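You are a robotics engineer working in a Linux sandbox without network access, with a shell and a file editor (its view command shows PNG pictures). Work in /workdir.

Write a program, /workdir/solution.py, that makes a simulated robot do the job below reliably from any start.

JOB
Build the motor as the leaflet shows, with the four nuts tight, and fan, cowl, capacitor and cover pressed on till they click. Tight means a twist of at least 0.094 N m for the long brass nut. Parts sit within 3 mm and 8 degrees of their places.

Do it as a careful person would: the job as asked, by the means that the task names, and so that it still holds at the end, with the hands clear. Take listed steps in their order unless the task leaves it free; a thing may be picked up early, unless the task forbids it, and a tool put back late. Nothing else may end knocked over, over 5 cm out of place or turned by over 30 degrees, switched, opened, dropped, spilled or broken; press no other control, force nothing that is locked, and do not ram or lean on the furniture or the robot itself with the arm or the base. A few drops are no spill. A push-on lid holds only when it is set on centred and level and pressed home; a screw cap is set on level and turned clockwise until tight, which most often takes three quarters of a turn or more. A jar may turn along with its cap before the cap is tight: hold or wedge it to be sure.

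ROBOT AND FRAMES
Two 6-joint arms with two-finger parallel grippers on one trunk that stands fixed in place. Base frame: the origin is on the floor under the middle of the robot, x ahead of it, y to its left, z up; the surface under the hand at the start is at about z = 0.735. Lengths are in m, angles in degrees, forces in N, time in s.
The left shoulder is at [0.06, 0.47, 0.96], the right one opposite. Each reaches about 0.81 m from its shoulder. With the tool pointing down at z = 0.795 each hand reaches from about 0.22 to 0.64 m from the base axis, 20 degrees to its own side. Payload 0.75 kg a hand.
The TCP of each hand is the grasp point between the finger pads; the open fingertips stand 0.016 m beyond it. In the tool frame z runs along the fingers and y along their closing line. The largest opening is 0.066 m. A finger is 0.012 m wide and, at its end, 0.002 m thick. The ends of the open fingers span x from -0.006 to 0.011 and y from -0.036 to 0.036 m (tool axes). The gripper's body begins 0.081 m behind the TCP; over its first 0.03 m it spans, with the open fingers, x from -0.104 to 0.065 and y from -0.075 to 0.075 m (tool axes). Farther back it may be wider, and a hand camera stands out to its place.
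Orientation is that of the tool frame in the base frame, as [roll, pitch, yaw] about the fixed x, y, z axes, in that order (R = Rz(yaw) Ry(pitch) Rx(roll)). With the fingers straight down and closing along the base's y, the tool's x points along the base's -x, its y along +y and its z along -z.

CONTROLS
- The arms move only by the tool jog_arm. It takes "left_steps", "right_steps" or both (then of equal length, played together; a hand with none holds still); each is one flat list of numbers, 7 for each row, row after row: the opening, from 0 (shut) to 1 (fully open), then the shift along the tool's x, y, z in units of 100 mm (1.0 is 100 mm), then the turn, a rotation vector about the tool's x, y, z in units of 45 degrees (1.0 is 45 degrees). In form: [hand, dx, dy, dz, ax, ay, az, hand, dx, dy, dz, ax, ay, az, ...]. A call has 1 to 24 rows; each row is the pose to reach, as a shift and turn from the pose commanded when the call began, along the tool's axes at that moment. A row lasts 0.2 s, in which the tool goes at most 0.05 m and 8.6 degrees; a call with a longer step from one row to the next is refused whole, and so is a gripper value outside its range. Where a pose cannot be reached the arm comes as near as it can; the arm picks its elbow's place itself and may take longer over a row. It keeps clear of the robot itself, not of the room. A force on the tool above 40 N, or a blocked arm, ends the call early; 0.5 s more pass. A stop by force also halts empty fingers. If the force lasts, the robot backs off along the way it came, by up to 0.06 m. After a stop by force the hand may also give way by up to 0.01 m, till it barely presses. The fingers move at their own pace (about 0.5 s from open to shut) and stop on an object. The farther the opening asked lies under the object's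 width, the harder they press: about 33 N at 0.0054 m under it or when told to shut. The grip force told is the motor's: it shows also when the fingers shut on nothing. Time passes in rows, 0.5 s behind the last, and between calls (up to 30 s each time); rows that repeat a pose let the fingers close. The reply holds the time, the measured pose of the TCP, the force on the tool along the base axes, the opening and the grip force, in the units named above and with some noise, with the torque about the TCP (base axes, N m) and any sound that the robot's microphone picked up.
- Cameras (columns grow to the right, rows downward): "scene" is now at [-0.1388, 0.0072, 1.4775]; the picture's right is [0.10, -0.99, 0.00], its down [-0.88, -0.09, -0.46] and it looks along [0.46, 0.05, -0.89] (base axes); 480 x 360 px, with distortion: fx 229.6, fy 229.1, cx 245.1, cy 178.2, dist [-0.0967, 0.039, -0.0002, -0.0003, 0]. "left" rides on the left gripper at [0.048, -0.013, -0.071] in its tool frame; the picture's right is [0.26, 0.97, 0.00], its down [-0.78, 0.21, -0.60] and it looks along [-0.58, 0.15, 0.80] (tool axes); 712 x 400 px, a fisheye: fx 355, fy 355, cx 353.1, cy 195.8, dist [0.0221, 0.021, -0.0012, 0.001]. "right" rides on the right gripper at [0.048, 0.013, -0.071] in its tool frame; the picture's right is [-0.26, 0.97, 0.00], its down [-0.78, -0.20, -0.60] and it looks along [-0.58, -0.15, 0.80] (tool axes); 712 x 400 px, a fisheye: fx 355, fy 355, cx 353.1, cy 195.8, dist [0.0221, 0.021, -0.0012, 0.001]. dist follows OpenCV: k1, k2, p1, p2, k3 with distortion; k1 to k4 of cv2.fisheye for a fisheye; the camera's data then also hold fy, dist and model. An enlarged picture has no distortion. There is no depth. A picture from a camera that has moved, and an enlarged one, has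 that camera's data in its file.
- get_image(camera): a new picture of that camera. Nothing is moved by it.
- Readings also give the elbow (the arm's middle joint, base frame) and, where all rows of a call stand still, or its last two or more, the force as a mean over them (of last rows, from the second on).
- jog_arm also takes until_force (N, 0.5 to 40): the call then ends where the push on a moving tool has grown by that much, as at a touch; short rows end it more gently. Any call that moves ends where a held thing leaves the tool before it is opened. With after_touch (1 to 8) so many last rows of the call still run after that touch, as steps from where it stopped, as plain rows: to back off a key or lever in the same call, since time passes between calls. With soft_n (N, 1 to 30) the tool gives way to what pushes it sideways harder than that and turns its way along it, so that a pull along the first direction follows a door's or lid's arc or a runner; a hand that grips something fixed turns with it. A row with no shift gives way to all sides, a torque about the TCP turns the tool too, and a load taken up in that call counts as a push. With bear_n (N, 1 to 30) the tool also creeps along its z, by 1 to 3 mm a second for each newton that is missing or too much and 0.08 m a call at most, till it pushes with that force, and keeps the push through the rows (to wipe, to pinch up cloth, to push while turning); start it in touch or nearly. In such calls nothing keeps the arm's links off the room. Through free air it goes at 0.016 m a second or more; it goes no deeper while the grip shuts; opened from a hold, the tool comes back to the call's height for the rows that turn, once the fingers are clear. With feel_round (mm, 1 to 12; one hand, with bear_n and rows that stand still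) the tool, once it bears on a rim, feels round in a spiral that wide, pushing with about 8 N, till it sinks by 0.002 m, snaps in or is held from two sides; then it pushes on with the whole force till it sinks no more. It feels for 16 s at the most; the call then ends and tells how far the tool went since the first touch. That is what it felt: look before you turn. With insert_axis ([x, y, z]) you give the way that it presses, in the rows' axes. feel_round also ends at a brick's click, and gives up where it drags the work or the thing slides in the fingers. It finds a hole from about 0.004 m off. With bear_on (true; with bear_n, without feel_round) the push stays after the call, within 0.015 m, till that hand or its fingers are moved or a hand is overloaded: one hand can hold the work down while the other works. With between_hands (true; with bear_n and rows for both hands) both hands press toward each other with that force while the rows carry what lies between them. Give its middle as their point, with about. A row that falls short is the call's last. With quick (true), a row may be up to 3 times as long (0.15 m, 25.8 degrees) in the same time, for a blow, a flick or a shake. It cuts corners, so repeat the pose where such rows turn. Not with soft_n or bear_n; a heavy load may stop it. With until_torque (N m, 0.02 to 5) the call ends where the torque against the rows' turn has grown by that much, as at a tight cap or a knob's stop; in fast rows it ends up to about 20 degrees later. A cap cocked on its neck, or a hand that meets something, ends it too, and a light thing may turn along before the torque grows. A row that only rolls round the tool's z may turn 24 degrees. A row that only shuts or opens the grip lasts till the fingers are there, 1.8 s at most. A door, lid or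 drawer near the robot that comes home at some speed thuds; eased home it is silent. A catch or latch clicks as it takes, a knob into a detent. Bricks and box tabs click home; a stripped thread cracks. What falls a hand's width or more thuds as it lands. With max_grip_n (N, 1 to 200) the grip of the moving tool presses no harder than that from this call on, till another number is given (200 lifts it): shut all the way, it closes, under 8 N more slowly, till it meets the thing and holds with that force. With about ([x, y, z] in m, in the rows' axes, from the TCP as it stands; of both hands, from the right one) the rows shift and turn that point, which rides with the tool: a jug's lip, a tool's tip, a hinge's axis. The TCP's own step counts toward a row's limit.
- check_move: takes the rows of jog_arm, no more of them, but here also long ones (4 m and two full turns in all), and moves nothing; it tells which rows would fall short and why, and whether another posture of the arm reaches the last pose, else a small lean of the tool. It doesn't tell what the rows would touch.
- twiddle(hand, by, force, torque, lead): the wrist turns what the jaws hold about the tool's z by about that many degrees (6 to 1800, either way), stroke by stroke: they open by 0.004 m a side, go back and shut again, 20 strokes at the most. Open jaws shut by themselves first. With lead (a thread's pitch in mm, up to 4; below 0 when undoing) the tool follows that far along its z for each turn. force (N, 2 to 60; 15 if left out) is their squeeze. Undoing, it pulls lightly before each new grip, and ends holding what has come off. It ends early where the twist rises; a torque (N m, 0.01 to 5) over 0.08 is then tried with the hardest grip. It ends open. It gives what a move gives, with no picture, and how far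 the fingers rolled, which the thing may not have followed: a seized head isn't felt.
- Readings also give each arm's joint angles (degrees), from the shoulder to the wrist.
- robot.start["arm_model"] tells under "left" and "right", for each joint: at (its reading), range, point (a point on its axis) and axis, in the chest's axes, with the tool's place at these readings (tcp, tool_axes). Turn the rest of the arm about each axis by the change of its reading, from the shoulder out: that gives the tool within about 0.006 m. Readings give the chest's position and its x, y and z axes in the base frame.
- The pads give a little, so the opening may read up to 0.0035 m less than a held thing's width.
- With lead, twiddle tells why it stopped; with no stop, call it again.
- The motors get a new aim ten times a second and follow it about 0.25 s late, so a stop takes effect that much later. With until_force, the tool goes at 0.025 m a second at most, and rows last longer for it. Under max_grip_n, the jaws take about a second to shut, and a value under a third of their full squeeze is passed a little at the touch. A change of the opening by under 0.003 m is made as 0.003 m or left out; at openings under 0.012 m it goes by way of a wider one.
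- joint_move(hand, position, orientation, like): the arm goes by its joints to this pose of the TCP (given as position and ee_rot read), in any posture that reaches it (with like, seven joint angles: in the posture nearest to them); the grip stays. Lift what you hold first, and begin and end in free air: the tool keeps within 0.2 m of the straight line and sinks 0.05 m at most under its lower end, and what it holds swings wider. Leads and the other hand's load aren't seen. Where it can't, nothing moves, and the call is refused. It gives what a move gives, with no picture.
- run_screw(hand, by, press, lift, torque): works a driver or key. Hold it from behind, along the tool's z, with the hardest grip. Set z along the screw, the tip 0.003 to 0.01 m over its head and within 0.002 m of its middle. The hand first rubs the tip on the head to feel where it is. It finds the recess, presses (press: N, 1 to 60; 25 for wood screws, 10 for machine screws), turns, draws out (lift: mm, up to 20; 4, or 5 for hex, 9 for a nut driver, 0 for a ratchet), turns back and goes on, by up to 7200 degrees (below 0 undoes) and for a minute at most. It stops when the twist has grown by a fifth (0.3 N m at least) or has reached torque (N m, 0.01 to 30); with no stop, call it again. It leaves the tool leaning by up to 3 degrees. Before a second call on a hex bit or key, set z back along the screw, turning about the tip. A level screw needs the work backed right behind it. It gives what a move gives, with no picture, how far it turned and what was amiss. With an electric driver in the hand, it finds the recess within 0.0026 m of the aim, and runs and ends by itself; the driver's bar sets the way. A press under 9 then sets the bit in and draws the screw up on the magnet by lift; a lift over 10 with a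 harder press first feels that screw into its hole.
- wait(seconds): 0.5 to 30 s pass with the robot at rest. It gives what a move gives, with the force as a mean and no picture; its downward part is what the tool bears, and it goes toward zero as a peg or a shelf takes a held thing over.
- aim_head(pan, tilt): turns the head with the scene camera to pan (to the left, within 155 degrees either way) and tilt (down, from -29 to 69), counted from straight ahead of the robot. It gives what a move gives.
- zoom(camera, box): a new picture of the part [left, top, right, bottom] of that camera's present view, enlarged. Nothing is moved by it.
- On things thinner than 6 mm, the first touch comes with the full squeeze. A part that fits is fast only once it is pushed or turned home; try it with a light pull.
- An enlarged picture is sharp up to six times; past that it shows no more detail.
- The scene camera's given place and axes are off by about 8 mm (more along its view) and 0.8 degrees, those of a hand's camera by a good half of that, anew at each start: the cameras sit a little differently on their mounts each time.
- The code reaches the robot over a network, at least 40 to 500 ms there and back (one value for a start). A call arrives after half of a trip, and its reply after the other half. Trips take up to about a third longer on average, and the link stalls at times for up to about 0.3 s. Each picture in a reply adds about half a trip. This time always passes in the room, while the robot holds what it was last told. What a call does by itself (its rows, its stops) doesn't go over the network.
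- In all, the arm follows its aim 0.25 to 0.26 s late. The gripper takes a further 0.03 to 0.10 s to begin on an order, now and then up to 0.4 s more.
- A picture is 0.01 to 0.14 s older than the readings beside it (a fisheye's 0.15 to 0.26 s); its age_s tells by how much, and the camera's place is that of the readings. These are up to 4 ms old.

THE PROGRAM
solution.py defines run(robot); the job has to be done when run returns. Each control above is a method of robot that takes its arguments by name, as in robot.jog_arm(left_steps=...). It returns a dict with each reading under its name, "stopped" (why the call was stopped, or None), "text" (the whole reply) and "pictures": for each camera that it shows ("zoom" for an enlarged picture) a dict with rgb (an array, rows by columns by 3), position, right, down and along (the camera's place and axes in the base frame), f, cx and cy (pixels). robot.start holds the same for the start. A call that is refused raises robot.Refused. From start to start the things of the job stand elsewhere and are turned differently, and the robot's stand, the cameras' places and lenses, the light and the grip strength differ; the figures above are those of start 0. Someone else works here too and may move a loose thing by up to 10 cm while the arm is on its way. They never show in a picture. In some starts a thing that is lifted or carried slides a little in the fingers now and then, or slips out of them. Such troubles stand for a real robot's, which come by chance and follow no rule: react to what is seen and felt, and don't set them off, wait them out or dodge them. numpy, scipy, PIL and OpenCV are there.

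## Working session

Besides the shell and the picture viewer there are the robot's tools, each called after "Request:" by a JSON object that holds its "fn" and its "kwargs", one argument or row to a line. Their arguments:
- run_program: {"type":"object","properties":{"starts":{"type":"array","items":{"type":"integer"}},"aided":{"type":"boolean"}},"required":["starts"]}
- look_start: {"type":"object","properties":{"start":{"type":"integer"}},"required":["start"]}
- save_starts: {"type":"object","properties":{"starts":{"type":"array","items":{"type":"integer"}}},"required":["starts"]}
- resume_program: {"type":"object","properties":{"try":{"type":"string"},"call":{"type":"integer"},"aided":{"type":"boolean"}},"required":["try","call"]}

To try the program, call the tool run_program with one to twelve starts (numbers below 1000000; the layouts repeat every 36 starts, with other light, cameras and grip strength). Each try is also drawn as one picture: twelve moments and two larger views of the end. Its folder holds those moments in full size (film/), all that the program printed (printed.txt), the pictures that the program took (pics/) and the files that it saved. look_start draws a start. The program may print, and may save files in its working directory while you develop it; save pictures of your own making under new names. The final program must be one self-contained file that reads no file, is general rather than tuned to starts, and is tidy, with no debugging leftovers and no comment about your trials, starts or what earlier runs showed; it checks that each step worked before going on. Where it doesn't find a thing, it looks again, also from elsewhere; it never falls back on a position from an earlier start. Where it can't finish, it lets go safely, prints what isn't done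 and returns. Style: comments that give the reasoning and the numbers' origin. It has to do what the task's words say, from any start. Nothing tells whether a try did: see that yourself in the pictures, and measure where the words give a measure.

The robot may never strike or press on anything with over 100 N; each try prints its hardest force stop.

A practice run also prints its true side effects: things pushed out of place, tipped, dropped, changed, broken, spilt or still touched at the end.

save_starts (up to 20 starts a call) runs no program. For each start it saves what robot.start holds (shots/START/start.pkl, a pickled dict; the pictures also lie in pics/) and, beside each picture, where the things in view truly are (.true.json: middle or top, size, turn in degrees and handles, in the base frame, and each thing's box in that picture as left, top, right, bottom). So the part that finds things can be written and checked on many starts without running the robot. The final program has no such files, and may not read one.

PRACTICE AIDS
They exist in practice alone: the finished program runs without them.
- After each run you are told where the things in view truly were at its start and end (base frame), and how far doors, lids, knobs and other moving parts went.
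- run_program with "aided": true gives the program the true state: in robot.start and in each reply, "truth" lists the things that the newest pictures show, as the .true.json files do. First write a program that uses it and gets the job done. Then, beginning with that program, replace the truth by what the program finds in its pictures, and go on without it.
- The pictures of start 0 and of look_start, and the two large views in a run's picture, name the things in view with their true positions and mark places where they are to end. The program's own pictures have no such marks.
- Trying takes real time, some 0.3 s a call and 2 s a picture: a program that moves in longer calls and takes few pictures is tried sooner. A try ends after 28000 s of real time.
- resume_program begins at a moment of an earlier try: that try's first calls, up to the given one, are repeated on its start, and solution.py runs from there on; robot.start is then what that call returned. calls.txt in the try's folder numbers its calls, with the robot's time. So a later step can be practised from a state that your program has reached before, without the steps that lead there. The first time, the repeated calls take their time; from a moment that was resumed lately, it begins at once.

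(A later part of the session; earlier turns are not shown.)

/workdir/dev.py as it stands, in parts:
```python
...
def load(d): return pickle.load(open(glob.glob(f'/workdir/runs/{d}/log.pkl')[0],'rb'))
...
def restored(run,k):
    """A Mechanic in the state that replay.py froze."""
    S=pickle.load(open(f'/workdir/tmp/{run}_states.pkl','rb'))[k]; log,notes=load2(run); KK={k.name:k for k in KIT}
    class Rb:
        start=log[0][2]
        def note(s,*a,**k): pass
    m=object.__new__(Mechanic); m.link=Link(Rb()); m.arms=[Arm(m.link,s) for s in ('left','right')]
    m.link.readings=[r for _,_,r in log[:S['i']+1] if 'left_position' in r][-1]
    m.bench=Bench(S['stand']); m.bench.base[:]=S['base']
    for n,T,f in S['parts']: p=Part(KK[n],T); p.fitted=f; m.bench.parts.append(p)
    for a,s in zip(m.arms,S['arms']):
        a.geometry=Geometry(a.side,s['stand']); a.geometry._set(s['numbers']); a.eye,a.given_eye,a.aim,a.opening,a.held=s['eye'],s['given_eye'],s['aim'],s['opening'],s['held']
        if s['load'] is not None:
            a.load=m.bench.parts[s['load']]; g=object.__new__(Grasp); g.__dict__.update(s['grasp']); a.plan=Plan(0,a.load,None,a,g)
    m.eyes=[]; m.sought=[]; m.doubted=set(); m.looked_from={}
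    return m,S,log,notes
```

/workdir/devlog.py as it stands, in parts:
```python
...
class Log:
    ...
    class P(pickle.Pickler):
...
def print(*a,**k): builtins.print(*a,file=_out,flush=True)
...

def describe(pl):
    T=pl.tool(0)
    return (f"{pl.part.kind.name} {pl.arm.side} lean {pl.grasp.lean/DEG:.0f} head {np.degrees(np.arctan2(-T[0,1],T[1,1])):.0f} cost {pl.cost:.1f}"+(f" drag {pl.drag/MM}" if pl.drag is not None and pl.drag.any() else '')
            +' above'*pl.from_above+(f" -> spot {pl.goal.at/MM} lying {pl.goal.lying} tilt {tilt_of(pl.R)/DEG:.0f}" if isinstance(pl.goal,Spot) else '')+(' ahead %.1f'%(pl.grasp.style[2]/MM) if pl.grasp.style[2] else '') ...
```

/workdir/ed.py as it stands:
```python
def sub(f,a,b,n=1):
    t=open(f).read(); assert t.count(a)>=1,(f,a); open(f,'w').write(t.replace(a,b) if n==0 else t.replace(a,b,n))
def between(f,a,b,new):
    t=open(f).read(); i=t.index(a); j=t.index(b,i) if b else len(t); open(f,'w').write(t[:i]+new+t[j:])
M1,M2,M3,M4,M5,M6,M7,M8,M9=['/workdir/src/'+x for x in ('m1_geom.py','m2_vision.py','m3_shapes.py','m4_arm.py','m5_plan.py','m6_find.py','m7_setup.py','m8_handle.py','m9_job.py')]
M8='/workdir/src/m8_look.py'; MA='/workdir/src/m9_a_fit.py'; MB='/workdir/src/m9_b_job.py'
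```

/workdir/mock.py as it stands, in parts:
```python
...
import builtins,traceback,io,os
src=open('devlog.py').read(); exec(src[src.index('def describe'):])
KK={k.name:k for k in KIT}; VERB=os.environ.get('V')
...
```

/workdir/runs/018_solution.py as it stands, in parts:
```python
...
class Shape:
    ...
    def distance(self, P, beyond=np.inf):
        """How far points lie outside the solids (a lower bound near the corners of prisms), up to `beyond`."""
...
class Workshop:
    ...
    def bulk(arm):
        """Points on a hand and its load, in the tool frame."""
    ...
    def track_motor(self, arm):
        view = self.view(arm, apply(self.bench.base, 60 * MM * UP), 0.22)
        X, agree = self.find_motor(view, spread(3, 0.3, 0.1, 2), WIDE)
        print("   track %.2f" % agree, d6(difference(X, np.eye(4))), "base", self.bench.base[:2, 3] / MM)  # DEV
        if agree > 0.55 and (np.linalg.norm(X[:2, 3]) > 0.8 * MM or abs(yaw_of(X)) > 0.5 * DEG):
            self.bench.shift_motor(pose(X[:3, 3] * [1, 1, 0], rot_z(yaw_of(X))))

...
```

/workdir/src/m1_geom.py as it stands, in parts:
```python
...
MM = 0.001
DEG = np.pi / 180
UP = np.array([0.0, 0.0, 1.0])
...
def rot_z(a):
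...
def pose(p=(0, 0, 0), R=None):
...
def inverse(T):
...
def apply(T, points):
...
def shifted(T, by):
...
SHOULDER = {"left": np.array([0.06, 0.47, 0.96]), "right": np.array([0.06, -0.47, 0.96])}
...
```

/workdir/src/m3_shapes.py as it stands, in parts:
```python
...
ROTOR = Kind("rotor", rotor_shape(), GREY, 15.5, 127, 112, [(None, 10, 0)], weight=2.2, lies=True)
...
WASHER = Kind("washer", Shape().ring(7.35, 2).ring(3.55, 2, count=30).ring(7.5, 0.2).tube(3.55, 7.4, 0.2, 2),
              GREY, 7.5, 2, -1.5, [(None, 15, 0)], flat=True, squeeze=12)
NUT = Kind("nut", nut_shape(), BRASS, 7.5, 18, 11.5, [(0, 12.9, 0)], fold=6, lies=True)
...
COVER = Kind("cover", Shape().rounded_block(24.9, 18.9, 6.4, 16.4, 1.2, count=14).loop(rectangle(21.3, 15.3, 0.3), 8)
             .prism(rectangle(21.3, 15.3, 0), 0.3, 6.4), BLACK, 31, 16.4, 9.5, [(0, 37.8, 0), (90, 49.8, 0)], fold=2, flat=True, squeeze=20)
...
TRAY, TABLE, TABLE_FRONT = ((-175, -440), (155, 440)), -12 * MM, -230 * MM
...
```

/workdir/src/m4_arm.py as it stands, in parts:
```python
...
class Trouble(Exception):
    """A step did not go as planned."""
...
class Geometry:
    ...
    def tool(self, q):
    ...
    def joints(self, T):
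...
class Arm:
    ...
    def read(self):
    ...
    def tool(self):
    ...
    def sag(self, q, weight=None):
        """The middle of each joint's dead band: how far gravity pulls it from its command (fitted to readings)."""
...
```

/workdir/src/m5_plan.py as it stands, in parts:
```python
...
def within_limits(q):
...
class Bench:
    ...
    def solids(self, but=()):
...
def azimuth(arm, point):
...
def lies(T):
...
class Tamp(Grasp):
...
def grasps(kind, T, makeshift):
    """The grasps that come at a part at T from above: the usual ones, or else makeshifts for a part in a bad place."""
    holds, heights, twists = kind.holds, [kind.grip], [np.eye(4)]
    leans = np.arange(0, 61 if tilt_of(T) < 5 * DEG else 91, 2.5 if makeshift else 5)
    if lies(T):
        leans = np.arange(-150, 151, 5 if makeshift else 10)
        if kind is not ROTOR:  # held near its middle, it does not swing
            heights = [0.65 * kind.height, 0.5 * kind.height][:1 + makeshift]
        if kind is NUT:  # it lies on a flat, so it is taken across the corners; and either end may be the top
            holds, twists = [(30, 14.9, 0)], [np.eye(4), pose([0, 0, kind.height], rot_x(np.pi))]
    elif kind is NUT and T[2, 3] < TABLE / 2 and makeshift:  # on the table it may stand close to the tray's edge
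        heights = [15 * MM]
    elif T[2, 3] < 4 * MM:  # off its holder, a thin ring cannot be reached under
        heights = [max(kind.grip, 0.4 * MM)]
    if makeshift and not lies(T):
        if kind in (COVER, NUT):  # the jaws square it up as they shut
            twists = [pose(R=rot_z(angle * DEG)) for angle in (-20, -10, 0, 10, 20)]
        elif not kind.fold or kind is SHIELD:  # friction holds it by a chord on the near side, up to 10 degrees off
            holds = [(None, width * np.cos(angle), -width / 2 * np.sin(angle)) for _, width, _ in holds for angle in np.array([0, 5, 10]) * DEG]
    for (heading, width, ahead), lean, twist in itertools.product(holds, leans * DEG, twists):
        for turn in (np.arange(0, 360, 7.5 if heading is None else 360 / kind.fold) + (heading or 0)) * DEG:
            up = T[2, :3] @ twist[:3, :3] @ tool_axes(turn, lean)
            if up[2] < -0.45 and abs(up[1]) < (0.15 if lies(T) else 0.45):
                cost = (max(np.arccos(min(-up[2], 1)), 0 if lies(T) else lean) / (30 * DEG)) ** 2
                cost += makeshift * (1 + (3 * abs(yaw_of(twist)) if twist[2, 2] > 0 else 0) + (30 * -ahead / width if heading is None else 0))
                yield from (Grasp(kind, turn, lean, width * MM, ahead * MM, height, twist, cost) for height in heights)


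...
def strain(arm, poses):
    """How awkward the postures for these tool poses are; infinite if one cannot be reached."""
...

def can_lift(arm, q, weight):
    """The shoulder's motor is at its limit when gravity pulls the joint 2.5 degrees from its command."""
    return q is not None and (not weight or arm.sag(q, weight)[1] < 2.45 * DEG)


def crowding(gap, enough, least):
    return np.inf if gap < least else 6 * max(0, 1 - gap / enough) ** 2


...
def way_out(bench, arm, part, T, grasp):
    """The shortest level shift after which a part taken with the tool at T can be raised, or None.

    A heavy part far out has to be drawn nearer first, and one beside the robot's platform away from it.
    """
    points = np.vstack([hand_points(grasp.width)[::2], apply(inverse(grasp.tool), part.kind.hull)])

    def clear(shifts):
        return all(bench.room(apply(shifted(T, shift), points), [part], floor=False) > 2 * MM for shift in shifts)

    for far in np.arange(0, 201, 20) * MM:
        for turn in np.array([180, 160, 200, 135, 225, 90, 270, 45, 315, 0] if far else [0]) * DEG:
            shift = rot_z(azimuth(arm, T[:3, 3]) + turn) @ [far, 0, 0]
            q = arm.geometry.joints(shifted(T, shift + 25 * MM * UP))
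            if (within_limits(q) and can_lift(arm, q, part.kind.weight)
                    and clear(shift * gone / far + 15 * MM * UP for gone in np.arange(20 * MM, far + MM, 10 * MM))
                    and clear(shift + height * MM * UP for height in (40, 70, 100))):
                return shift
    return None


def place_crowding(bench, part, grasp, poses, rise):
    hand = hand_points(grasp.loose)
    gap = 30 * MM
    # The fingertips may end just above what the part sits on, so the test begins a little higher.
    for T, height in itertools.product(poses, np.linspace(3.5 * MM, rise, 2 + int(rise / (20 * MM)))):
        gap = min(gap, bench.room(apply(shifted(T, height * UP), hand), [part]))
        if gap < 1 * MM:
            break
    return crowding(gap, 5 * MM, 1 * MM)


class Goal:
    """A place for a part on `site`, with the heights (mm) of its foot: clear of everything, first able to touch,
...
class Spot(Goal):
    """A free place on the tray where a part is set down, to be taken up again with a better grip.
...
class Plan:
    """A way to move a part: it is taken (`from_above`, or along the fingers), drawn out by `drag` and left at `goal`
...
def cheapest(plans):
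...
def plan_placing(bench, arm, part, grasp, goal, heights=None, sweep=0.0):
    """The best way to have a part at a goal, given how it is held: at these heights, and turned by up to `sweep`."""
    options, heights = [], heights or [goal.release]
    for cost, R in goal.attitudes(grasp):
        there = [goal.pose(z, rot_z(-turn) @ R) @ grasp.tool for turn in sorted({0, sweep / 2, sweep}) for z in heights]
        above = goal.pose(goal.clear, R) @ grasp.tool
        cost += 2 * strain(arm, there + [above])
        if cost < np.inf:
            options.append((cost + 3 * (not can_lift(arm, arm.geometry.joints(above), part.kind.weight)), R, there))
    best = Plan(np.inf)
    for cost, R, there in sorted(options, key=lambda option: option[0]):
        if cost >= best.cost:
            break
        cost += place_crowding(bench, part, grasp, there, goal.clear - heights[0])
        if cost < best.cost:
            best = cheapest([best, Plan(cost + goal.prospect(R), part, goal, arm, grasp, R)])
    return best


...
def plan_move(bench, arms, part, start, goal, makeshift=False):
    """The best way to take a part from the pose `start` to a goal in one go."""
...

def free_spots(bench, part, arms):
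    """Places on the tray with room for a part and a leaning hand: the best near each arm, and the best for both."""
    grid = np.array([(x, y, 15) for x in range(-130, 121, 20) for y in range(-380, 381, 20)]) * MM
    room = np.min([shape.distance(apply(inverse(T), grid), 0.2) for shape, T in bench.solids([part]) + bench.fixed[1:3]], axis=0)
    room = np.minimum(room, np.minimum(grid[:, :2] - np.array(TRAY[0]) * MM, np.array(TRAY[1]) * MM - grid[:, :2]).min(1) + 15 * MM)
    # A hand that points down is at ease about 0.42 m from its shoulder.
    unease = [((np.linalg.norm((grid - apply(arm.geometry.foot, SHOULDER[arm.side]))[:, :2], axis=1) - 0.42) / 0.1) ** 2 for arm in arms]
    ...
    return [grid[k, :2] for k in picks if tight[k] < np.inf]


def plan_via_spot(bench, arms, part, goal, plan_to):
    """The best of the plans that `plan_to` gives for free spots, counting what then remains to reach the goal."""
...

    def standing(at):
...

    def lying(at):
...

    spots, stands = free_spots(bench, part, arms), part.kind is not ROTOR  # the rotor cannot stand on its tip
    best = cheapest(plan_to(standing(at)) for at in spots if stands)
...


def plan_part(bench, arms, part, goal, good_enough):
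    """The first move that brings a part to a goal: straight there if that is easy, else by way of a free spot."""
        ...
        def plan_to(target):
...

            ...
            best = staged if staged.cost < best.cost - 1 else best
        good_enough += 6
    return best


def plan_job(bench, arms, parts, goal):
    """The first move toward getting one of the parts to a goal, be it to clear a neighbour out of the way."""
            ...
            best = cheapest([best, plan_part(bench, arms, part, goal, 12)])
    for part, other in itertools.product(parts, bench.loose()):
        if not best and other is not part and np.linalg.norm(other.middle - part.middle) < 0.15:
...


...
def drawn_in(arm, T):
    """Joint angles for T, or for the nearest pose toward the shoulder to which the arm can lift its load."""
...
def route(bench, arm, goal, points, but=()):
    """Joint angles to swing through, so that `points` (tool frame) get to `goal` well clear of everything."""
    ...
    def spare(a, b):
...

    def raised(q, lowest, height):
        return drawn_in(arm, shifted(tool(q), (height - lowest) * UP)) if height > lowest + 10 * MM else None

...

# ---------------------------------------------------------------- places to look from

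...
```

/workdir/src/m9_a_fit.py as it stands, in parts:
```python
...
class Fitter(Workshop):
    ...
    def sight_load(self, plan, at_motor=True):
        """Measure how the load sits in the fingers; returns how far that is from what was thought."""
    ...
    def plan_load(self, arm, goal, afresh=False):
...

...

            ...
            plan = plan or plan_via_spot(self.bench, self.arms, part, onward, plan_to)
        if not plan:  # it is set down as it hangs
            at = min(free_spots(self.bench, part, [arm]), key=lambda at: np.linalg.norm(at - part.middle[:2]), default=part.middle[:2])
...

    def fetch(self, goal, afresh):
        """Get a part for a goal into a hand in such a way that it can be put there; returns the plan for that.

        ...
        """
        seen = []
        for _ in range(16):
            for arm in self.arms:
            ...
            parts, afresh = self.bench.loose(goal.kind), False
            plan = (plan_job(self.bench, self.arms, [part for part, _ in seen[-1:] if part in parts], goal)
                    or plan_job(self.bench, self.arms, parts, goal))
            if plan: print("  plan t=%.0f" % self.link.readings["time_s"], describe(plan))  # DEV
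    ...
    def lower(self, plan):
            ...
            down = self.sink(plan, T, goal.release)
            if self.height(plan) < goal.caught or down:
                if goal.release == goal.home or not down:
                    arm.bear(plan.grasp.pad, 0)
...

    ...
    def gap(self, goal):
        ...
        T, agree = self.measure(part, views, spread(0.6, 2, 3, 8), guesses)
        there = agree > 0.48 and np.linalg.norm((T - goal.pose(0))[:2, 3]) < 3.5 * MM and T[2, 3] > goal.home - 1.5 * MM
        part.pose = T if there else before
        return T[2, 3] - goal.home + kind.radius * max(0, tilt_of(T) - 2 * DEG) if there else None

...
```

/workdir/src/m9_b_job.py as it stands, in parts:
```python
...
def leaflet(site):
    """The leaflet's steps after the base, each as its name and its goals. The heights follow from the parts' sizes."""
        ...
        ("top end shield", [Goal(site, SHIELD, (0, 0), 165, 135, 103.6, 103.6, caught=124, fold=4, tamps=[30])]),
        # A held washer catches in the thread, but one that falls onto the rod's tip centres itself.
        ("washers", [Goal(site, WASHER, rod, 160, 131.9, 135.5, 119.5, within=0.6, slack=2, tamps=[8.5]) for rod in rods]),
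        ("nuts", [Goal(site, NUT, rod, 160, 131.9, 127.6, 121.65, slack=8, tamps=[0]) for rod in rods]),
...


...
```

```bash
cd /workdir; cat > tmp/e2.py <<'E'
from ed import *
# D
between(M5,"def can_lift","def crowding",'''def can_lift(arm, q, weight, margin=0.2):
    """The shoulder's motor is at its limit when gravity pulls the joint 2.5 degrees from its command."""
    return q is not None and (not weight or arm.sag(q, weight)[1] < (2.5 - margin) * DEG)


''')
between(M5,"    for far in np.arange(0, 201, 20) * MM:","def place_crowding",'''    weight = part.kind.weight
    for margin, far in itertools.product((0.2, 0.05) if weight else [0], np.arange(0, 201, 20) * MM):
        for turn in np.array([180, 160, 200, 135, 225, 90, 270, 45, 315, 0] if far else [0]) * DEG:
            shift = rot_z(azimuth(arm, T[:3, 3]) + turn) @ [far, 0, 0]
            q = arm.geometry.joints(shifted(T, shift + 25 * MM * UP))
            if (within_limits(q) and can_lift(arm, q, weight, margin)
                    and clear(shift * gone / far + (3 if weight else 15) * MM * UP for gone in np.arange(20 * MM, far + MM, 10 * MM))
                    and clear(shift + height * MM * UP for height in (40, 70, 100))):
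                return shift
    return None


''')
sub(M5,"not can_lift(arm, arm.geometry.joints(above), part.kind.weight))","not can_lift(arm, arm.geometry.joints(above), part.kind.weight, 0.05))")
between(M5,"def free_spots","def plan_via_spot",'''def room_on_tray(bench, part, lying):
    """A grid of places on the tray, and the gap that would stay round a part at each."""
    grid = np.array([(x, y, 15) for x in range(-140, 121, 20) for y in range(-380, 381, 20)]) * MM
    room = np.min([shape.distance(apply(inverse(T), grid * [1, 1, level]), 0.2)
                   for shape, T in bench.solids([part]) + bench.fixed[1:3] for level in (0.1, 1)], axis=0)
    room = np.minimum(room, np.minimum(grid[:, :2] - np.array(TRAY[0]) * MM, np.array(TRAY[1]) * MM - grid[:, :2]).min(1) + 10 * MM)
    return grid, room - (part.kind.size if lying else part.kind.radius)


def free_spots(bench, part, arms, lying):
    """Places on the tray with room for a part and a leaning hand: the best near each arm, and the best for both."""
    grid, room = room_on_tray(bench, part, lying)
    # A hand that points down is at ease about 0.42 m from its shoulder, and at its end 0.2 m farther.
    beyond = [np.linalg.norm((grid - apply(arm.geometry.foot, SHOULDER[arm.side]))[:, :2], axis=1) - 0.42 for arm in arms]
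    unease = [(far / 0.1) ** 2 + 30 * (far > 0.2) for far in beyond]
    tight = np.where(room > 12 * MM, (np.maximum(0, 70 * MM - room) / (20 * MM)) ** 2, np.inf)
    picks = {np.argmin(tight + cost) for cost in unease + [np.max(unease, axis=0)]}
    return [grid[k, :2] for k in picks if tight[k] < np.inf]


def plan_putting_down(bench, arm, grasp):
    """The nearest free place where an arm can set its load down just as it hangs."""
    part = arm.load
    grid, room = room_on_tray(bench, part, lies(part.pose))
    for at in grid[np.argsort(np.linalg.norm(grid - part.middle, axis=1) + 20 * np.maximum(0, 20 * MM - room))]:
        R = rot_z(azimuth(arm, at) - azimuth(arm, part.middle)) @ part.pose[:3, :3]
        plan = Plan(0, part, Spot(part.kind, at[:2], lies(part.pose), None), arm, grasp, R)
        if strain(arm, [plan.tool(0), plan.tool(25 * MM)]) < np.inf and place_crowding(bench, part, grasp, [plan.tool(0)], 25 * MM) < np.inf:
            return plan
    raise Trouble(f"there is no place to set the {part.kind.name} down")


''')
between(M5,"    spots, stands = free_spots","def plan_part",'''    stands = part.kind is not ROTOR  # the rotor cannot stand on its tip
    best = cheapest(plan_to(standing(at)) for at in free_spots(bench, part, arms, False) if stands)
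    for at in free_spots(bench, part, arms, True) if part.kind.lies else ():
        best = best or plan_to(lying(at))
    return best


''')
between(MA,"        if not plan:  # it is set down as it hangs","    def fetch",'''        arm.plan = plan or plan_putting_down(self.bench, arm, old.grasp)
        return arm.plan

''')
# G
between(M5,"def plan_job","    for part, other in itertools",'''def plan_job(bench, arms, parts, goal, good_enough):
    """The first move toward getting one of the parts to a goal, be it to clear a neighbour out of the way."""
    best = cheapest(plan_move(bench, arms, part, part.pose, goal) for part in parts)
    for part in parts:
        if best.cost > good_enough:
            best = cheapest([best, plan_part(bench, arms, part, goal, good_enough)])
''')
sub(M5,"        good_enough += 6\n","        good_enough = 18\n")
sub(MA,"        seen = []\n        for _ in range(16):","        seen, good_enough = [], 8\n        for _ in range(16):")
sub(MA,"                    seen = []\n","                    seen, good_enough = [], good_enough + 4\n")
sub(MA,'''seen[-1:] if part in parts], goal)
                    or plan_job(self.bench, self.arms, parts, goal))''','''seen[-1:] if part in parts], goal, good_enough)
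                    or plan_job(self.bench, self.arms, parts, goal, good_enough))''')
# F
sub(M5,'''            twists = [pose(R=rot_z(angle * DEG)) for angle in (-20, -10, 0, 10, 20)]''','''            twists = [pose(R=rot_z(angle * DEG)) for angle in (range(-20, 21, 10) if kind is COVER else range(-25, 31, 5))]''')
# E
between(M5,"    def raised(q, lowest, height):","# ---------------------------------------------------------------- places to look",'''    def raised(q, by):
        return drawn_in(arm, shifted(tool(q), by * UP))

    def swung_up(q, by):  # a stretched arm rises only by its shoulder
        reach = np.linalg.norm((tool(q)[:3, 3] - apply(arm.geometry.foot, SHOULDER[arm.side]))[:2])
        return q - [0, by / reach, 0, 0, 0, 0] if can_lift(arm, q, arm.load.kind.weight if arm.load else 0, 0.05) else None

    def ways():
        lows, heights = [P[:, 2].min() for P in ends], np.array([60, 110, 160, 200]) * MM
        yield []
        for rises, height in itertools.product(itertools.product((raised, swung_up), repeat=2), heights):
            yield [rise(q, height - low) for rise, q, low in zip(rises, (start, goal), lows) if height > low + 10 * MM]
        chance = np.random.default_rng(0)
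        for _ in range(40):  # out of a tight corner by some step aside, and then up
            steps = [arm.geometry.joints(shifted(tool(q), chance.uniform([-0.06, -0.06, 0], [0.03, 0.06, 0.06]))) for q in (start, goal)]
            steps = [step if within_limits(step) else q for step, q in zip(steps, (start, goal))]
            yield [steps[0], *(swung_up(q, max(0, 0.17 - low)) for q, low in zip(steps, lows)), steps[1]]

    best = (-np.inf, None)
    for vias in ways():
        path, room = [start] + [q for q in vias if q is not None] + [goal], np.inf
        for a, b in zip(path, path[1:]):
            room = min(room, spare(a, b)) if room > best[0] else room
        if room >= 0:
            return path[1:]
        best = max(best, (room, path[1:]), key=lambda option: option[0])
    if best[0] < -6 * MM:
        raise Trouble(f"no clear way for the {arm.side} hand")
    return best[1]


''')
E
PYTHONPATH=. python3 tmp/e2.py; grep -v "^ *$" tmp/rpA.txt tmp/rpB.txt | grep 018_start | cut -c1-150 | grep -v start4
cat > tmp/t1.py <<'E'
from dev import *
src=open('devlog.py').read(); exec(src[src.index('def describe'):])
import os
for run in ('018_start10','018_start1','018_start12'):
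    if not os.path.exists(f'tmp/{run}_states.pkl'): continue
    for k,S in enumerate(pickle.load(open(f'tmp/{run}_states.pkl','rb'))):
        if 'goal' in S:
            m,S,log,notes=restored(run,k); arm=[a for a in m.arms if a.side==S['side']][0]; t=time.time()
            try: r=route(m.bench,arm,S['goal'],m.bulk(arm),[arm.load]); print(run,k,'ok',np.degrees(arm.q),[np.degrees(q).round() for q in r],time.time()-t)
            except Trouble as e: print(run,k,e,np.degrees(arm.q),np.degrees(S['goal']),time.time()-t)
m,S,log,notes=restored('018_start4',0); arm=m.arms[0]; print(arm.load.pose[:3,3])
goal=leaflet(m.bench.base)[2][1][0]
pt=lambda t: plan_placing(m.bench,arm,arm.load,arm.plan.grasp,t)
print(bool(pt(goal)), free_spots(m.bench,arm.load,m.arms,False)); p=plan_via_spot(m.bench,m.arms,arm.load,goal,pt); print(p and describe(p)); print(describe(plan_putting_down(m.bench,arm,arm.plan.grasp)))
E
PYTHONPATH=. python3 tmp/t1.py
```

```text
tmp/rpA.txt:018_start13 0 251 the bearing has slipped out of the fingers
tmp/rpA.txt:018_start13 1 307 no bearing is to be seen
tmp/rpA.txt:018_start13 2 335 the bearing is not where it was
tmp/rpA.txt:018_start13 3 355 the bearing is not where it was
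tmp/rpA.txt:018_start13 4 420 end
tmp/rpB.txt:018_start10 0 219 the rotor has shifted in the fingers
tmp/rpB.txt:018_start10 1 595 no clear way for the left hand
tmp/rpB.txt:018_start10 2 606 no clear way for the left hand
tmp/rpB.txt:018_start10 3 617 no clear way for the left hand
tmp/rpB.txt:018_start10 4 700 endTraceback (most recent call last):
  File "/workdir/tmp/t1.py", line 1, in <module>
    from dev import *
  File "/workdir/dev.py", line 2, in <module>
    from mont import mont
  File "/workdir/mont.py", line 1, in <module>
    import sys,cv2,numpy as np
ModuleNotFoundError: No module named 'cv2'
```

```bash
cd /workdir; python3 - < tmp/t1.py
```

```text
018_start10 1 ok [-35.83  24.6   58.49  -8.76  86.75  39.43] [array([-39.,  29.,  51.,  -8.,  89.,  36.]), array([-39.,  29.,  51.,  -8.,  89.,  36.]), array([ -27.,   13.,  109., -102.,   18.,  119.]), array([ -27.,   27.,  109., -102.,   18.,  119.]), array([-28.,  44.,  89., -95.,  17., 111.])] 1.0212173461914062
018_start10 2 ok [-27.18  51.9   57.26 -16.05  54.53  45.95] [array([-25.,  45.,  64., -17.,  55.,  48.]), array([-25.,  33.,  64., -17.,  55.,  48.]), array([-22.,  32.,  88., -89.,  21., 109.]), array([-22.,  45.,  88., -89.,  21., 109.]), array([-28.,  44.,  89., -95.,  17., 111.])] 1.2137188911437988
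018_start10 3 ok [-57.41  25.21 108.73  38.43  34.86 -81.37] [array([-60.,  28., 103.,  36.,  38., -80.]), array([-60.,  14., 103.,  36.,  38., -80.]), array([ -27.,   13.,  109., -102.,   18.,  119.]), array([ -27.,   27.,  109., -102.,   18.,  119.]), array([-28.,  44.,  89., -95.,  17., 111.])] 1.2142753601074219
[0.07 0.1  0.02]
False [array([-0.12,  0.02]), array([-0.08,  0.36]), array([ 0.02, -0.32])]
stator left lean 50 head -45 cost 13.5 -> spot [-120.   20.] lying False tilt 12
stator left lean 50 head -51 cost 0.0 -> spot [100. 100.] lying False tilt 9
```

```bash
cd /workdir; python3 wstat.py 018_start 2>&1 | cut -c1-220; grep -n -B12 "measure 0.49\|measure 0.50" runs/018_start*/out.txt | grep -v align | cut -c1-190 | grep -A0 "start" | head -60
```

```text
8_start0 [0, 0, 136]/1>121/0>121 [0, 0, 137]/0>121/0>121 [0, 0, 137]/0>121/0>121 [0, 0, 137]/0>121/0>121
8_start1 [0, 0, 137]/0>121/0>121 [1, 0, 136]/0>121/0>121 [0, 0, 135]/0>121/0>121 [-1, 1, 137]/3>121/0>121
_start10 [1, 0, 137]/1>121/0>121 [-1, 0, 135]/0>121/0>121 [0, 0, 137]/0>121/0>121 [0, 0, 137]/1>121/0>121
_start12 [0, 0, 136]/0>121/0>121 [1, 0, 135]/2>121/0>121 [0, 0, 137]/1>121/0>121 [0, 0, 137]/1>121/0>121
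_start13 [0, 0, 137]/1>121/0>121 [1, 0, 137]/1>121/0>121 [0, 0, 136]/0>121/0>121 [0, 0, 137]/1>121/0>121
8_start2 [1, 0, 137]/1>121/0>121 [0, 1, 132]/1>121/0>121 [-1, 0, 136]/0>127/109>1 [1, 0, 137]/3>121/0>121
8_start3 [0, 1, 136]/0>121/0>121 [0, 0, 135]/1>121/0>121 [-1, 0, 134]/2>121/0>121 [1, 1, 137]/1>121/0>121
8_start4 
8_start5 [0, 0, 135]/1>121/0>121 [0, 1, 137]/3>121/0>121 [-1, 0, 137]/1>121/0>121 [0, 0, 137]/1>121/0>121
8_start6 [-1, 1, 134]/0>121/0>121 [-1, -1, 136]/0>121/0>121 [0, 0, 136]/1>121/0>121 [-1, 1, 137]/10>14/49>14
8_start7 [1, 0, 137]/1>121/0>121 [-1, 0, 137]/1>121/0>121 [0, 1, 136]/0>121/0>121 [0, -1, 138]/1>121/0>121
8_start8 [0, -1, 137]/1>121/0>121 [0, 0, 137]/0>121/0>121 [0, 0, 136]/1>121/0>121 [1, -1, 136]/179>121/180>121
runs/018_start13/out.txt-400-  search patch of the bench [-100. -110.    0.]
runs/018_start13/out.txt-401-  search bearing [ 235.93 -236.91   -7.99]
runs/018_start13/out.txt-402-  search patch of the bench [  80. -110.    0.]
runs/018_start13/out.txt-403-  search bearing [ 251.92 -151.87   -7.99]
runs/018_start13/out.txt-404-  search patch of the bench [-100. -330.    0.]
runs/018_start13/out.txt-405-  search patch of the bench [  80. -330.    0.]
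runs/018_start13/out.txt-406-survey: missing ['bearing'] [('cowl', [96, -175, 0], 0), ('cover', [108, -315, 0], 2), ('fan', [37, -133, 0], 0), ('capac', [-148, -93, 0], 0)]
runs/018_start13/out.txt-407-  plan t=1528 fan right lean 15 head 45 cost 0.3 ahead -23.5
runs/018_start13/out.txt-408-   locate [np.float64(0.67), np.float64(0.6), np.float64(0.36)] [-0.78  0.38 -0.1 ] [ 0.08  0.08 35.95] at [  36.29 -132.57   -0.07] tilt 0.1
runs/018_start13/out.txt-409-  plan t=1535 fan right lean 15 head 45 cost 0.3 ahead -23.5
runs/018_start13/out.txt-410-   grip [0.48 0.23 1.41] [-0.31 -0.03 -0.07] width 0.0 force 26.6
runs/018_start13/out.txt-411-   measure 0.22 [-0.33 -1.03 -0.59] [ 0.36 -0.12 -0.  ] at [  34.6  -132.58   28.19] tilt 0.6
runs/018_start13/out.txt:412:   measure 0.50 [ -0.97  -9.2  -11.06] [-12.1    8.66  -0.6 ] at [  33.96 -140.75   17.72] tilt 14.8
--
runs/018_start2/out.txt-215-   grip [-0.7   2.01  0.91] [-0.11  0.18  0.21] width 14.3 force 10.9
runs/018_start2/out.txt-216-   measure 0.76 [ 0.2  -0.52 -0.48] [ 0.15  0.5  -0.  ] at [-128.91 -242.56   37.21] tilt 0.2
runs/018_start2/out.txt-217-  carry washer right lean 40 head 52 cost 0.0
runs/018_start2/out.txt-218-   track 0.58 [ 0.18  0.59 -0.26] [0.02 0.08 0.14] base [ 0.87 -0.67]
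runs/018_start2/out.txt-221-   measure 0.80 [-1.01 -1.02  0.23] [0.34 0.01 0.  ] at [-28.32  27.78 161.72] tilt 0.6
runs/018_start2/out.txt-224-   measure 0.73 [-0.13 -0.35 -2.36] [-0.87 -0.13 -0.  ] at [-27.98  28.11 132.25] tilt 0.9
runs/018_start2/out.txt:227:   measure 0.50 [-0.89 -1.03 -0.39] [ 1.44 -3.42 59.98] at [-28.89  26.97 119.11] tilt 3.5
--
runs/018_start5/out.txt-383-   measure 0.80 [ 0.11 -0.06  0.16] [-0.45 -0.08 -0.  ] at [ -1.8    1.72 174.74] tilt 0.3
runs/018_start5/out.txt-386-   measure 0.76 [-0.15 -0.33 -0.08] [0.24 0.19 0.  ] at [ -0.67  -0.31 148.93] tilt 0.3
runs/018_start5/out.txt-387-    sink [  0.12  -0.34 144.02] short 1.1 [0.3, -0.4, 0.3]
runs/018_start5/out.txt-388-    sink [ -0.09   0.13 137.8 ] short -0.2 [0.6, 0.0, 1.7]
runs/018_start5/out.txt-389-    sink [ -0.33  -0.04 130.22] short -1.6 [0.5, 0.1, 0.7]
runs/018_start5/out.txt-390-    sink [ -0.47  -0.22 125.33] short 1.1 [1.0, 0.4, 1.3]
runs/018_start5/out.txt-391-    sink [  0.2    0.22 121.45] short 0.9 [0.6, 0.6, 4.4]
runs/018_start5/out.txt:394:   measure 0.50 [0.61 0.02 2.55] [ -1.56  -1.05 112.49] at [  0.61   0.03 122.2 ] tilt 1.6
--
runs/018_start6/out.txt-139-  search top end shield [ 62.16 163.89  11.84]
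runs/018_start6/out.txt-140-  search nut [ 83.45 -29.3    8.95]
runs/018_start6/out.txt-141-survey: missing [] [('cowl', [-62, -363, 0], 1), ('cover', [-172, -363, 0], 1), ('fan', [39, -262, 0], 0), ('capac', [145, -67, 0], 1), ('nut', [-157, -26, 0], 0)
runs/018_start6/out.txt-142-  plan t=514 top end shield left lean 30 head -69 cost 2.2
runs/018_start6/out.txt-143-   locate [np.float64(0.81)] [-0.38 -0.01 -0.17] [-0.06 -0.1  -0.08] at [ 61.75 163.86  -0.33] tilt 0.2
runs/018_start6/out.txt-144-  plan t=526 top end shield left lean 30 head -69 cost 2.3
runs/018_start6/out.txt-145-   grip [-1.01  0.77  0.07] [-0.07 -0.41 -0.1 ] width 52.2 force 32.9
runs/018_start6/out.txt-146-   measure 0.78 [ 0.9  -0.71  0.46] [-0.05 -0.32  0.22] at [ 58.15 165.04  27.25] tilt 0.1
runs/018_start6/out.txt-147-  carry top end shield left lean 30 head -69 cost 0.6
runs/018_start6/out.txt-148-   track 0.54 [ 0.31  0.12 -0.4 ] [-0.01 -0.01  0.29] base [0.32 0.2 ]
runs/018_start6/out.txt:151:   measure 0.49 [ 0.64 -0.64 -0.71] [ 0.37 -0.05 -0.06] at [ -0.89   0.66 162.73] tilt 0.8
runs/018_start6/out.txt:152:   measure 0.49 [ 0.78 -0.57 -0.72] [ 0.4  -0.07 -0.22] at [ -0.75   0.73 162.72] tilt 0.9
--
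runs/018_start6/out.txt-228-   measure 0.82 [-0.62  0.35 -0.69] [ 0.08 -0.21  0.  ] at [-129.22 -293.84   37.75] tilt 0.5
runs/018_start6/out.txt-229-  carry washer right lean 25 head 45 cost 0.1
runs/018_start6/out.txt-230-   track 0.63 [ 0.05  0.61 -0.04] [-0.01 -0.01 -0.25] base [-0.1  -0.33]
runs/018_start6/out.txt-233-   measure 0.65 [ 0.03 -0.86 -0.45] [ 1.02  0.4  -0.  ] at [ 28.15 -28.11 161.77] tilt 1.2
runs/018_start6/out.txt-236-   measure 0.61 [0.35 0.23 0.29] [4.32 1.46 0.  ] at [ 28.27 -28.48 136.07] tilt 4.6
runs/018_start6/out.txt-237-    sink [ 27.85 -28.4  134.68] short 0.6 [-0.1, 0.0, 0.4]
runs/018_start6/out.txt:240:   measure 0.49 [-0.85 -0.74 -0.19] [   5.13    1.34 -134.91] at [ 27.16 -28.74 119.31] tilt 4.2
--
runs/018_start8/out.txt-390-
runs/018_start8/out.txt-391-===== cowl t=1302 call 848
runs/018_start8/out.txt-392-  plan t=1302 cowl right lean 25 head 75 cost 0.9
runs/018_start8/out.txt-393-   locate [np.float64(0.92)] [-0.51  0.86 -0.25] [-0.05 -0.14 -0.  ] at [ 119.26 -152.54   -0.57] tilt 0.1
runs/018_start8/out.txt-394-  plan t=1307 cowl right lean 25 head 75 cost 0.9
runs/018_start8/out.txt-395-   grip [-1.15  0.19  0.52] [-0.04 -0.12 -0.2 ] width 58.7 force 19.5
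runs/018_start8/out.txt-396-   measure 0.93 [1.17 0.47 0.41] [ 0.29 -0.3  -0.  ] at [ 119.41 -152.83   26.24] tilt 0.1
runs/018_start8/out.txt-397-  carry cowl right lean 25 head 75 cost 0.2
```

```bash
cd /workdir; python3 - <<'E'
import glob,re,collections,numpy as np
S=collections.defaultdict(list)
for f in sorted(glob.glob('runs/018_start*/out.txt')):
    step=''
    for l in open(f):
        if l.startswith('====='): step=l[6:].split(' t=')[0]
        m=re.match(r'\s+track (\S+) \[([^\]]*)\]',l)
        if m: S[step].append((float(m[1]),np.hypot(*[float(x) for x in m[2].split()[:2]])))
for k,v in S.items():
    v=np.array(v); print(k,np.percentile(v[:,0],[0,10,50,100]).round(2),np.percentile(v[:,1],[50,90,100]).round(1),[tuple(x.round(2).tolist()) for x in v if x[0]<.55][:8])
E
grep -v "^ *$" tmp/rpA.txt tmp/rpB.txt | grep 018_start | cut -c1-150 | grep -v "start4\|start13\|start10"; python3 showv.py 018_start13 | grep -n bearing | head -40
```

```text
wave spring [0.82 0.84 0.92 0.95] [0.2 0.4 0.4] []
lower bearing [0.85 0.87 0.91 0.96] [0.2 0.4 0.6] []
stator [0.   0.   0.   0.88] [0.  0.2 0.6] [(0.0, 0.0), (0.0, 0.0), (0.0, 0.0), (0.0, 0.0), (0.0, 0.0), (0.0, 0.0), (0.0, 0.0), (0.0, 0.0)]
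rotor [0.   0.   0.   0.92] [0.  0.4 0.8] [(0.0, 0.0), (0.0, 0.0), (0.0, 0.0), (0.0, 0.0), (0.0, 0.0), (0.0, 0.0), (0.0, 0.0), (0.0, 0.0)]
upper bearing [0.56 0.57 0.72 0.85] [0.4 0.6 1. ] []
top end shield [0.54 0.54 0.75 0.87] [0.3 0.8 1. ] [(0.54, 0.3), (0.54, 0.33)]
washers [0.51 0.57 0.68 0.79] [0.3 0.7 1.1] [(0.51, 0.49)]
nuts [0.46 0.5  0.63 0.75] [0.4 1.2 2.2] [(0.46, 0.68), (0.46, 0.31), (0.54, 1.16), (0.5, 1.31), (0.51, 1.32), (0.47, 1.27), (0.48, 0.16)]
slinger ring [0.41 0.53 0.63 0.75] [0.3 0.4 1.2] [(0.41, 0.36), (0.53, 0.17)]
fan [0.45 0.45 0.5  0.73] [0.3 0.6 0.7] [(0.5, 0.16), (0.45, 0.26), (0.48, 0.27), (0.45, 0.27), (0.46, 0.31)]
cowl [0.55 0.65 0.74 0.93] [0.3 1.  1.6] []
cover [0.56 0.58 0.66 0.77] [0.3 0.7 1.4] []
capacitor [0.63 0.64 0.69 0.72] [0.4 0.5 0.5] []
tmp/rpA.txt:018_start1 0 255 the bearing has slipped out of the fingersTraceback (most recent call last):
  File "/workdir/showv.py", line 17, in <module>
    log,notes=load2(sys.argv[1]); cols,w=int(sys.argv[2]),int(sys.argv[3]); ims=[];lab=[]; out=views_in(log,notes)
                                             ~~~~~~~~^^^
IndexError: list index out of range
```

```bash
cd /workdir; cat > tmp/e3.py <<'E'
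from ed import *
sub(M3,'GREY, 7.5, 2, -1.5, [(None, 15, 0)]','GREY, 7.5, 2, -3, [(None, 15, 0)]')
sub(MB,'''        # A held washer catches in the thread, but one that falls onto the rod's tip centres itself.
        ("washers", [Goal(site, WASHER, rod, 160, 131.9, 135.5, 119.5, within=0.6, slack=2, tamps=[8.5]) for rod in rods]),''',
'''        # A held washer would catch in the thread, so it is let go as soon as the rod's tip is through it.
        ("washers", [Goal(site, WASHER, rod, 160, 131.9, 129.8, 119.5, within=0.6, caught=131.4, slack=2, tamps=[8.5]) for rod in rods]),''')
sub(MA,'''            if self.height(plan) < goal.caught or down:
''','''            if part.kind is WASHER:  # it gives way in the fingers so easily that only the cameras can tell
                self.sight_load(plan)
                down = False
            if self.height(plan) < goal.caught or down:
''')
sub(MA,'''        there = agree > 0.48 and np.linalg.norm((T - goal.pose(0))[:2, 3]) < 3.5 * MM and T[2, 3] > goal.home - 1.5 * MM
''','''        # The shield's bare lug looks half like a washer.
        there = (agree > (0.6 if kind is WASHER else 0.48) and np.linalg.norm((T - goal.pose(0))[:2, 3]) < 3.5 * MM
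                 and T[2, 3] > goal.home - 1.5 * MM)
''')
sub(M8,"if agree > 0.55 and (np.linalg","if agree > 0.42 and (np.linalg")
E
python3 - < tmp/e3.py; cat showv.py; python3 showv.py 018_start13 1 1 | cut -c1-3000 | tr ' ' '\n' | grep -i bear | tr '\n' ' '; grep -A28 "===== upper" runs/018_start13/out.txt | cut -c1-170
```

```text
"""[RAW=1|BASE=1] python3 showv.py RUN cols width i|i-j ...: views noted between calls with the fitted model"""
from dev import *
import os
KINDS={k.name:k for k in globals().values() if isinstance(k,Kind)}
def views_in(log,notes):
    pend=[]; out={}; used=set()
    pics=[i for i,l in enumerate(log) if l[2].get('pictures') and l[0] in('zoom','get_image')]
    vs=[n for n in notes if n[1] in('view','measure')]
    for j,n in enumerate(vs):
        if n[1]=='view':
            later=sum(1 for m in vs[j+1:j+3] if m[1]=='view' and m[0]==n[0]); i=[p for p in pics if p<=n[0]][-1-later]
            n=(i,n[1],n[2]); pend.append(n); out[i]=(n,n[2]['camera'],n[2]['T'],None)
        else:
            for v,c in zip(pend[-len(n[2]['cameras']):],n[2]['cameras']): out[v[0]]=(v,c,n[2]['T'],n[2]['agree'])
    return out
if __name__=='__main__':
    log,notes=load2(sys.argv[1]); cols,w=int(sys.argv[2]),int(sys.argv[3]); ims=[];lab=[]; out=views_in(log,notes)
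    if len(sys.argv)==4: print(' '.join(f"{i}:{v[0][2]['kind'][:3]}" for i,v in out.items())); sys.exit()
    for i in [i for a in sys.argv[4:] for i in out if int(a.split('-')[0])<=i<=int(a.split('-')[-1])]:
        n,c,T,ag=out[i]; v=noted_view(log,n); v.camera=c
        items=[] if os.environ.get('RAW') else [(KINDS[n[2]['kind']].shape,T),(BASE,np.eye(4)) if os.environ.get('BASE') else (fingers(n[2]['width']),n[2]['tool'])]
        ims.append(paint(v,items,gamma=.7)); lab.append(f"{i} {n[2]['kind'][:6]} {ag or 0:.2f}")
    mont(ims,'tmp/m.png',cols,w,lab)
===== upper bearing t=353 call 233
  plan t=353 bearing left lean 40 head -53 cost 2.8
   locate [np.float64(0.74)] [1.41 0.6  0.11] [-0.31  0.37 -0.  ] at [-123.59  280.6     6.11] tilt 0.5
  plan t=366 bearing left lean 40 head -53 cost 2.8
   grip [-1.3   0.34  1.58] [-0.19 -0.38  0.  ] width 24.3 force 19.0
   measure 0.79 [ 0.1  -1.13  0.15] [-0.01 -0.22  0.  ] at [-123.39  280.17   34.94] tilt 0.2
  carry bearing left lean 40 head -52 cost 0.0
   ! jog_arm {'heard': 'thud', 'stopped in row 5 (left hand)': 'the held thing left the tool; the commanded pose is now the measured one'}
  t=392 the bearing has slipped out of the fingers
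  search bearing [-121.16  279.56    4.  ]
  search bearing [ 239.79 -241.68   -8.  ]
  search bearing [-121.52  286.17    4.  ]
  search patch of the bench [-100.  330.    0.]
  search bearing [ 249.32 -128.24   -7.97]
  search patch of the bench [-100.  110.    0.]
  search bearing [-115.85  287.2     3.89]
  search bearing [ 245.56 -176.37   -7.96]
  search patch of the bench [ 80. 330.   0.]
  search patch of the bench [ 80. 110.   0.]
  search bearing [ 252.86 -105.2    -7.99]
  search patch of the bench [-100. -110.    0.]
  search bearing [ 250.61 -124.5    -8.03]
  search patch of the bench [  80. -110.    0.]
  search bearing [ 245.28 -179.23   -8.07]
  search patch of the bench [-100. -330.    0.]
  search bearing [ 238.7  -237.67   -8.06]
  search patch of the bench [  80. -330.    0.]
survey: missing ['bearing'] [('cowl', [96, -175, 0], 0), ('cover', [108, -315, 0], 2), ('top e', [146, 64, 0], 0), ('fan', [20, -140, 0], 0), ('capac', [-148, -93, 0], 0)
  t=509 no bearing is to be seen
```

```bash
cd /workdir; python3 showv.py 018_start13 1 1 | tr ' ' '\n' | grep -i "bea\|pat" | tr '\n' ' '; RAW=1 python3 showv.py 018_start13 4 400 255-345; python3 trk.py 018_start13 bearing 246 253 | cut -c1-200; grep -B3 -A8 "slipped" runs/018_start8/out.txt | head -40 | cut -c1-200;  grep -B3 -A8 "bearing has slipped" runs/018_start1/out.txt | cut -c1-200
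```

```text
105:bea 115:bea 122:bea 123:bea 136:bea 137:bea 144:bea 145:bea 150:bea 151:bea 238:bea 249:bea 266:bea 269:bea 272:bea 274:pat 277:bea 280:pat 282:bea 285:bea 288:pat 290:pat 293:bea 295:pat 297:bea 299:pat 301:bea 303:pat 305:bea 307:pat 318:bea 321:bea 324:pat 326:bea 328:pat 331:bea 335:bea 347:bea 350:bea 353:pat 355:bea 629:bea 632:bea 635:pat 637:bea 640:pat 642:pat 646:bea 650:pat 653:pat 834:bea 837:bea 840:pat 873:bea 876:bea 879:pat 881:bea 883:pat 885:pat 887:pat 890:pat 892:bea 895:pat 897:bea 899:pat 901:pat 979:bea 982:bea 985:pat 996:bea 999:bea 1002:pat 1005:pat 246 jog_ 385 L w 38.1 65.9 [(0, 0, 47, 0), (-125, 280, 10, 0)]  
247 jog_ 386 L w 24.3 65.9 [(0, 0, 47, 0), (-124, 281, 10, 0)]  
248 jog_ 388 L w 24.3 65.9 [(0, 0, 47, 0), (-124, 281, 39, 0)]  
250 jog_ 391 L w 6.7 65.9 [(0, 0, 47, 0), (-121, 287, 11, 37)] thud stopped in row 5 (left hand): the held thing left the tool; the commanded pose is now the measured one
251 jog_ 392 L w 0.0 65.9 [(0, 0, 47, 0), (-121, 287, 11, 37)]  
252 jog_ 392 L w 6.1 65.9 [(0, 0, 47, 0), (-121, 287, 11, 37)]  
253 wait 394  w 6.1 65.9 [(0, 0, 47, 0), (-121, 287, 11, 37)]  
  plan t=292 rotor left lean 25 head -53 cost 1.3
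   grip [-1.27  0.03  0.38] [ 0.01 -0.02 -0.08] width 9.4 force 32.8
   ! jog_arm {'stopped in row 7 (left hand)': 'the held thing left the tool; the commanded pose is now the measured one'}
  t=301 the rotor has slipped out of the fingers
  search rotor [ 19.61 302.84  63.5 ]
survey: missing [] [('cowl', [120, -153, 0], 0), ('cover', [-95, -364, 0], 1), ('top e', [160, 214, -2], 26), ('fan', [140, 28, 0], 0), ('capac', [-138, -76, 0], 0), ('nut', [-163, 3, 0], 1), ('nut', 
  plan t=318 rotor left lean -70 head 180 cost 5.7
   locate [np.float64(0.33), np.float64(0.05), np.float64(0.26), np.float64(0.48)] [ 4.18  3.66 -4.95] [-1.68  0.05  5.71] at [ 18.22 293.23  10.43] tilt 88.0
  plan t=326 rotor left lean -70 head 180 cost 5.7
   grip [0.23 0.08 0.07] [0.16 0.04 0.04] width 9.4 force 33.0
   measure 0.79 [ 0.64 -1.16 -6.51] [-3.3  -0.29 -0.27] at [ 19.24 291.1   33.52] tilt 84.7
  carry rotor left lean -70 head -180 cost 4.3
--
   measure 0.89 [-1.75  0.18 -0.28] [-0.6   0.04 -0.  ] at [-133.76 -295.41   35.86] tilt 0.6
  carry washer right lean 20 head 46 cost 0.0
   ! jog_arm {'stopped in row 22 (right hand)': 'the held thing left the tool; the commanded pose is now the measured one'}
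  t=797 the washer has slipped out of the fingers
  search washer [ 29.18 -27.24   1.  ]
  search patch of the bench [  80. -110.    0.]
survey: missing [] [('cowl', [120, -153, 0], 0), ('cover', [-95, -364, 0], 1), ('fan', [140, 28, 0], 0), ('capac', [-138, -76, 0], 0), ('nut', [-163, 3, 0], 1), ('nut', [9, -238, 0], 1), ('nut', [-5, 
  plan t=815 washer right lean 20 head 45 cost 1.6
   locate [np.float64(0.98)] [-0.75 -0.82 -0.11] [-0.1  -0.06 -0.  ] at [  -6.95 -136.07   -0.47] tilt 0.2
  plan t=821 washer right lean 20 head 45 cost 1.5
   grip [ 0.45 -0.76 -0.8 ] [-0.36  0.    0.5 ] width 13.3 force 9.8
   measure 0.92 [0.68 1.42 0.21] [ 0.01  0.28 -0.  ] at [  -6.03 -134.99   28.72] tilt 0.7
--
   grip [ 1.18 -0.93  1.19] [ 0.53 -0.19 -0.1 ] width 0.0 force 22.4
   measure 0.00 [0. 0. 0.] [-0.  0. -0.] at [133.5   25.21  26.72] tilt 0.5
   measure 0.00 [0. 0. 0.] [-0. -0. -0.] at [133.5   25.21  26.72] tilt 0.5
  t=1200 the fan has slipped out of the fingers
survey: missing [] [('cowl', [120, -153, 0], 0), ('cover', [-95, -364, 0], 1), ('fan', [145, 21, 0], 0), ('capac', [-138, -76, 0], 0)]
  plan t=1210 fan left lean 30 head -45 cost 1.6 ahead -23.5
   locate [np.float64(0.56), np.float64(0.48), np.float64(0.45)] [-0.34 -0.3  -0.11] [-0.01  0.16 -0.88] at [145.13  21.15  -0.09] tilt 0.2
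  plan t=1218 fan left lean 30 head -45 cost 1.6 ahead -23.5
   grip [ 2.08 -2.05  1.35] [ 0.36 -0.36  0.06] width 0.0 force 23.7
   measure 0.09 [-0.5   0.04 -0.45] [-0.16 -0.51  0.  ] at [140.14  17.25  26.4 ] tilt 0.5
   measure 0.06 [-0.45 -0.2  -0.17] [ 0.06 -0.46  0.  ] at [140.19  17.01  26.68] tilt 0.3
  t=1242 the fan has slipped out of the fingers
survey: missing [] [('cowl', [120, -153, 0], 0), ('cover', [-95, -364, 0], 1), ('fan', [152, 14, 0], 0), ('capac', [-138, -76, 0], 0)]
  plan t=1250 fan left lean 35 head -45 cost 1.8 ahead -23.5
   measure 0.95 [0.49 0.07 0.2 ] [-0.02  0.21  0.  ] at [-123.91  220.17   37.76] tilt 0.1
  carry bearing left lean 20 head -45 cost 0.0
   ! jog_arm {'heard': 'thud', 'stopped in row 6 (left hand)': 'the held thing left the tool; the commanded pose is now the measured one'}
  t=396 the bearing has slipped out of the fingers
  search nut [98.77 -5.02  8.89]
  search bearing [ 2.04 -0.27  4.  ]
  search patch of the bench [  80. -110.    0.]
  search patch of the bench [ 80. 110.   0.]
survey: missing [] [('cowl', [120, 57, 0], 0), ('cover', [-180, -201, -5], 15), ('top e', [144, 175, 0], 0), ('fan', [-13, -217, 0], 0), ('capac', [124, -111, 0], 1), ('nut', [-99, -266, 0], 1), ('nut
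  plan t=432 bearing left lean 20 head -45 cost 0.8
   locate [np.float64(0.9)] [0.23 0.09 0.21] [ 0.03 -0.06  0.  ] at [-76.29 154.82   0.18] tilt 0.1
  plan t=436 bearing left lean 20 head -45 cost 0.8
```

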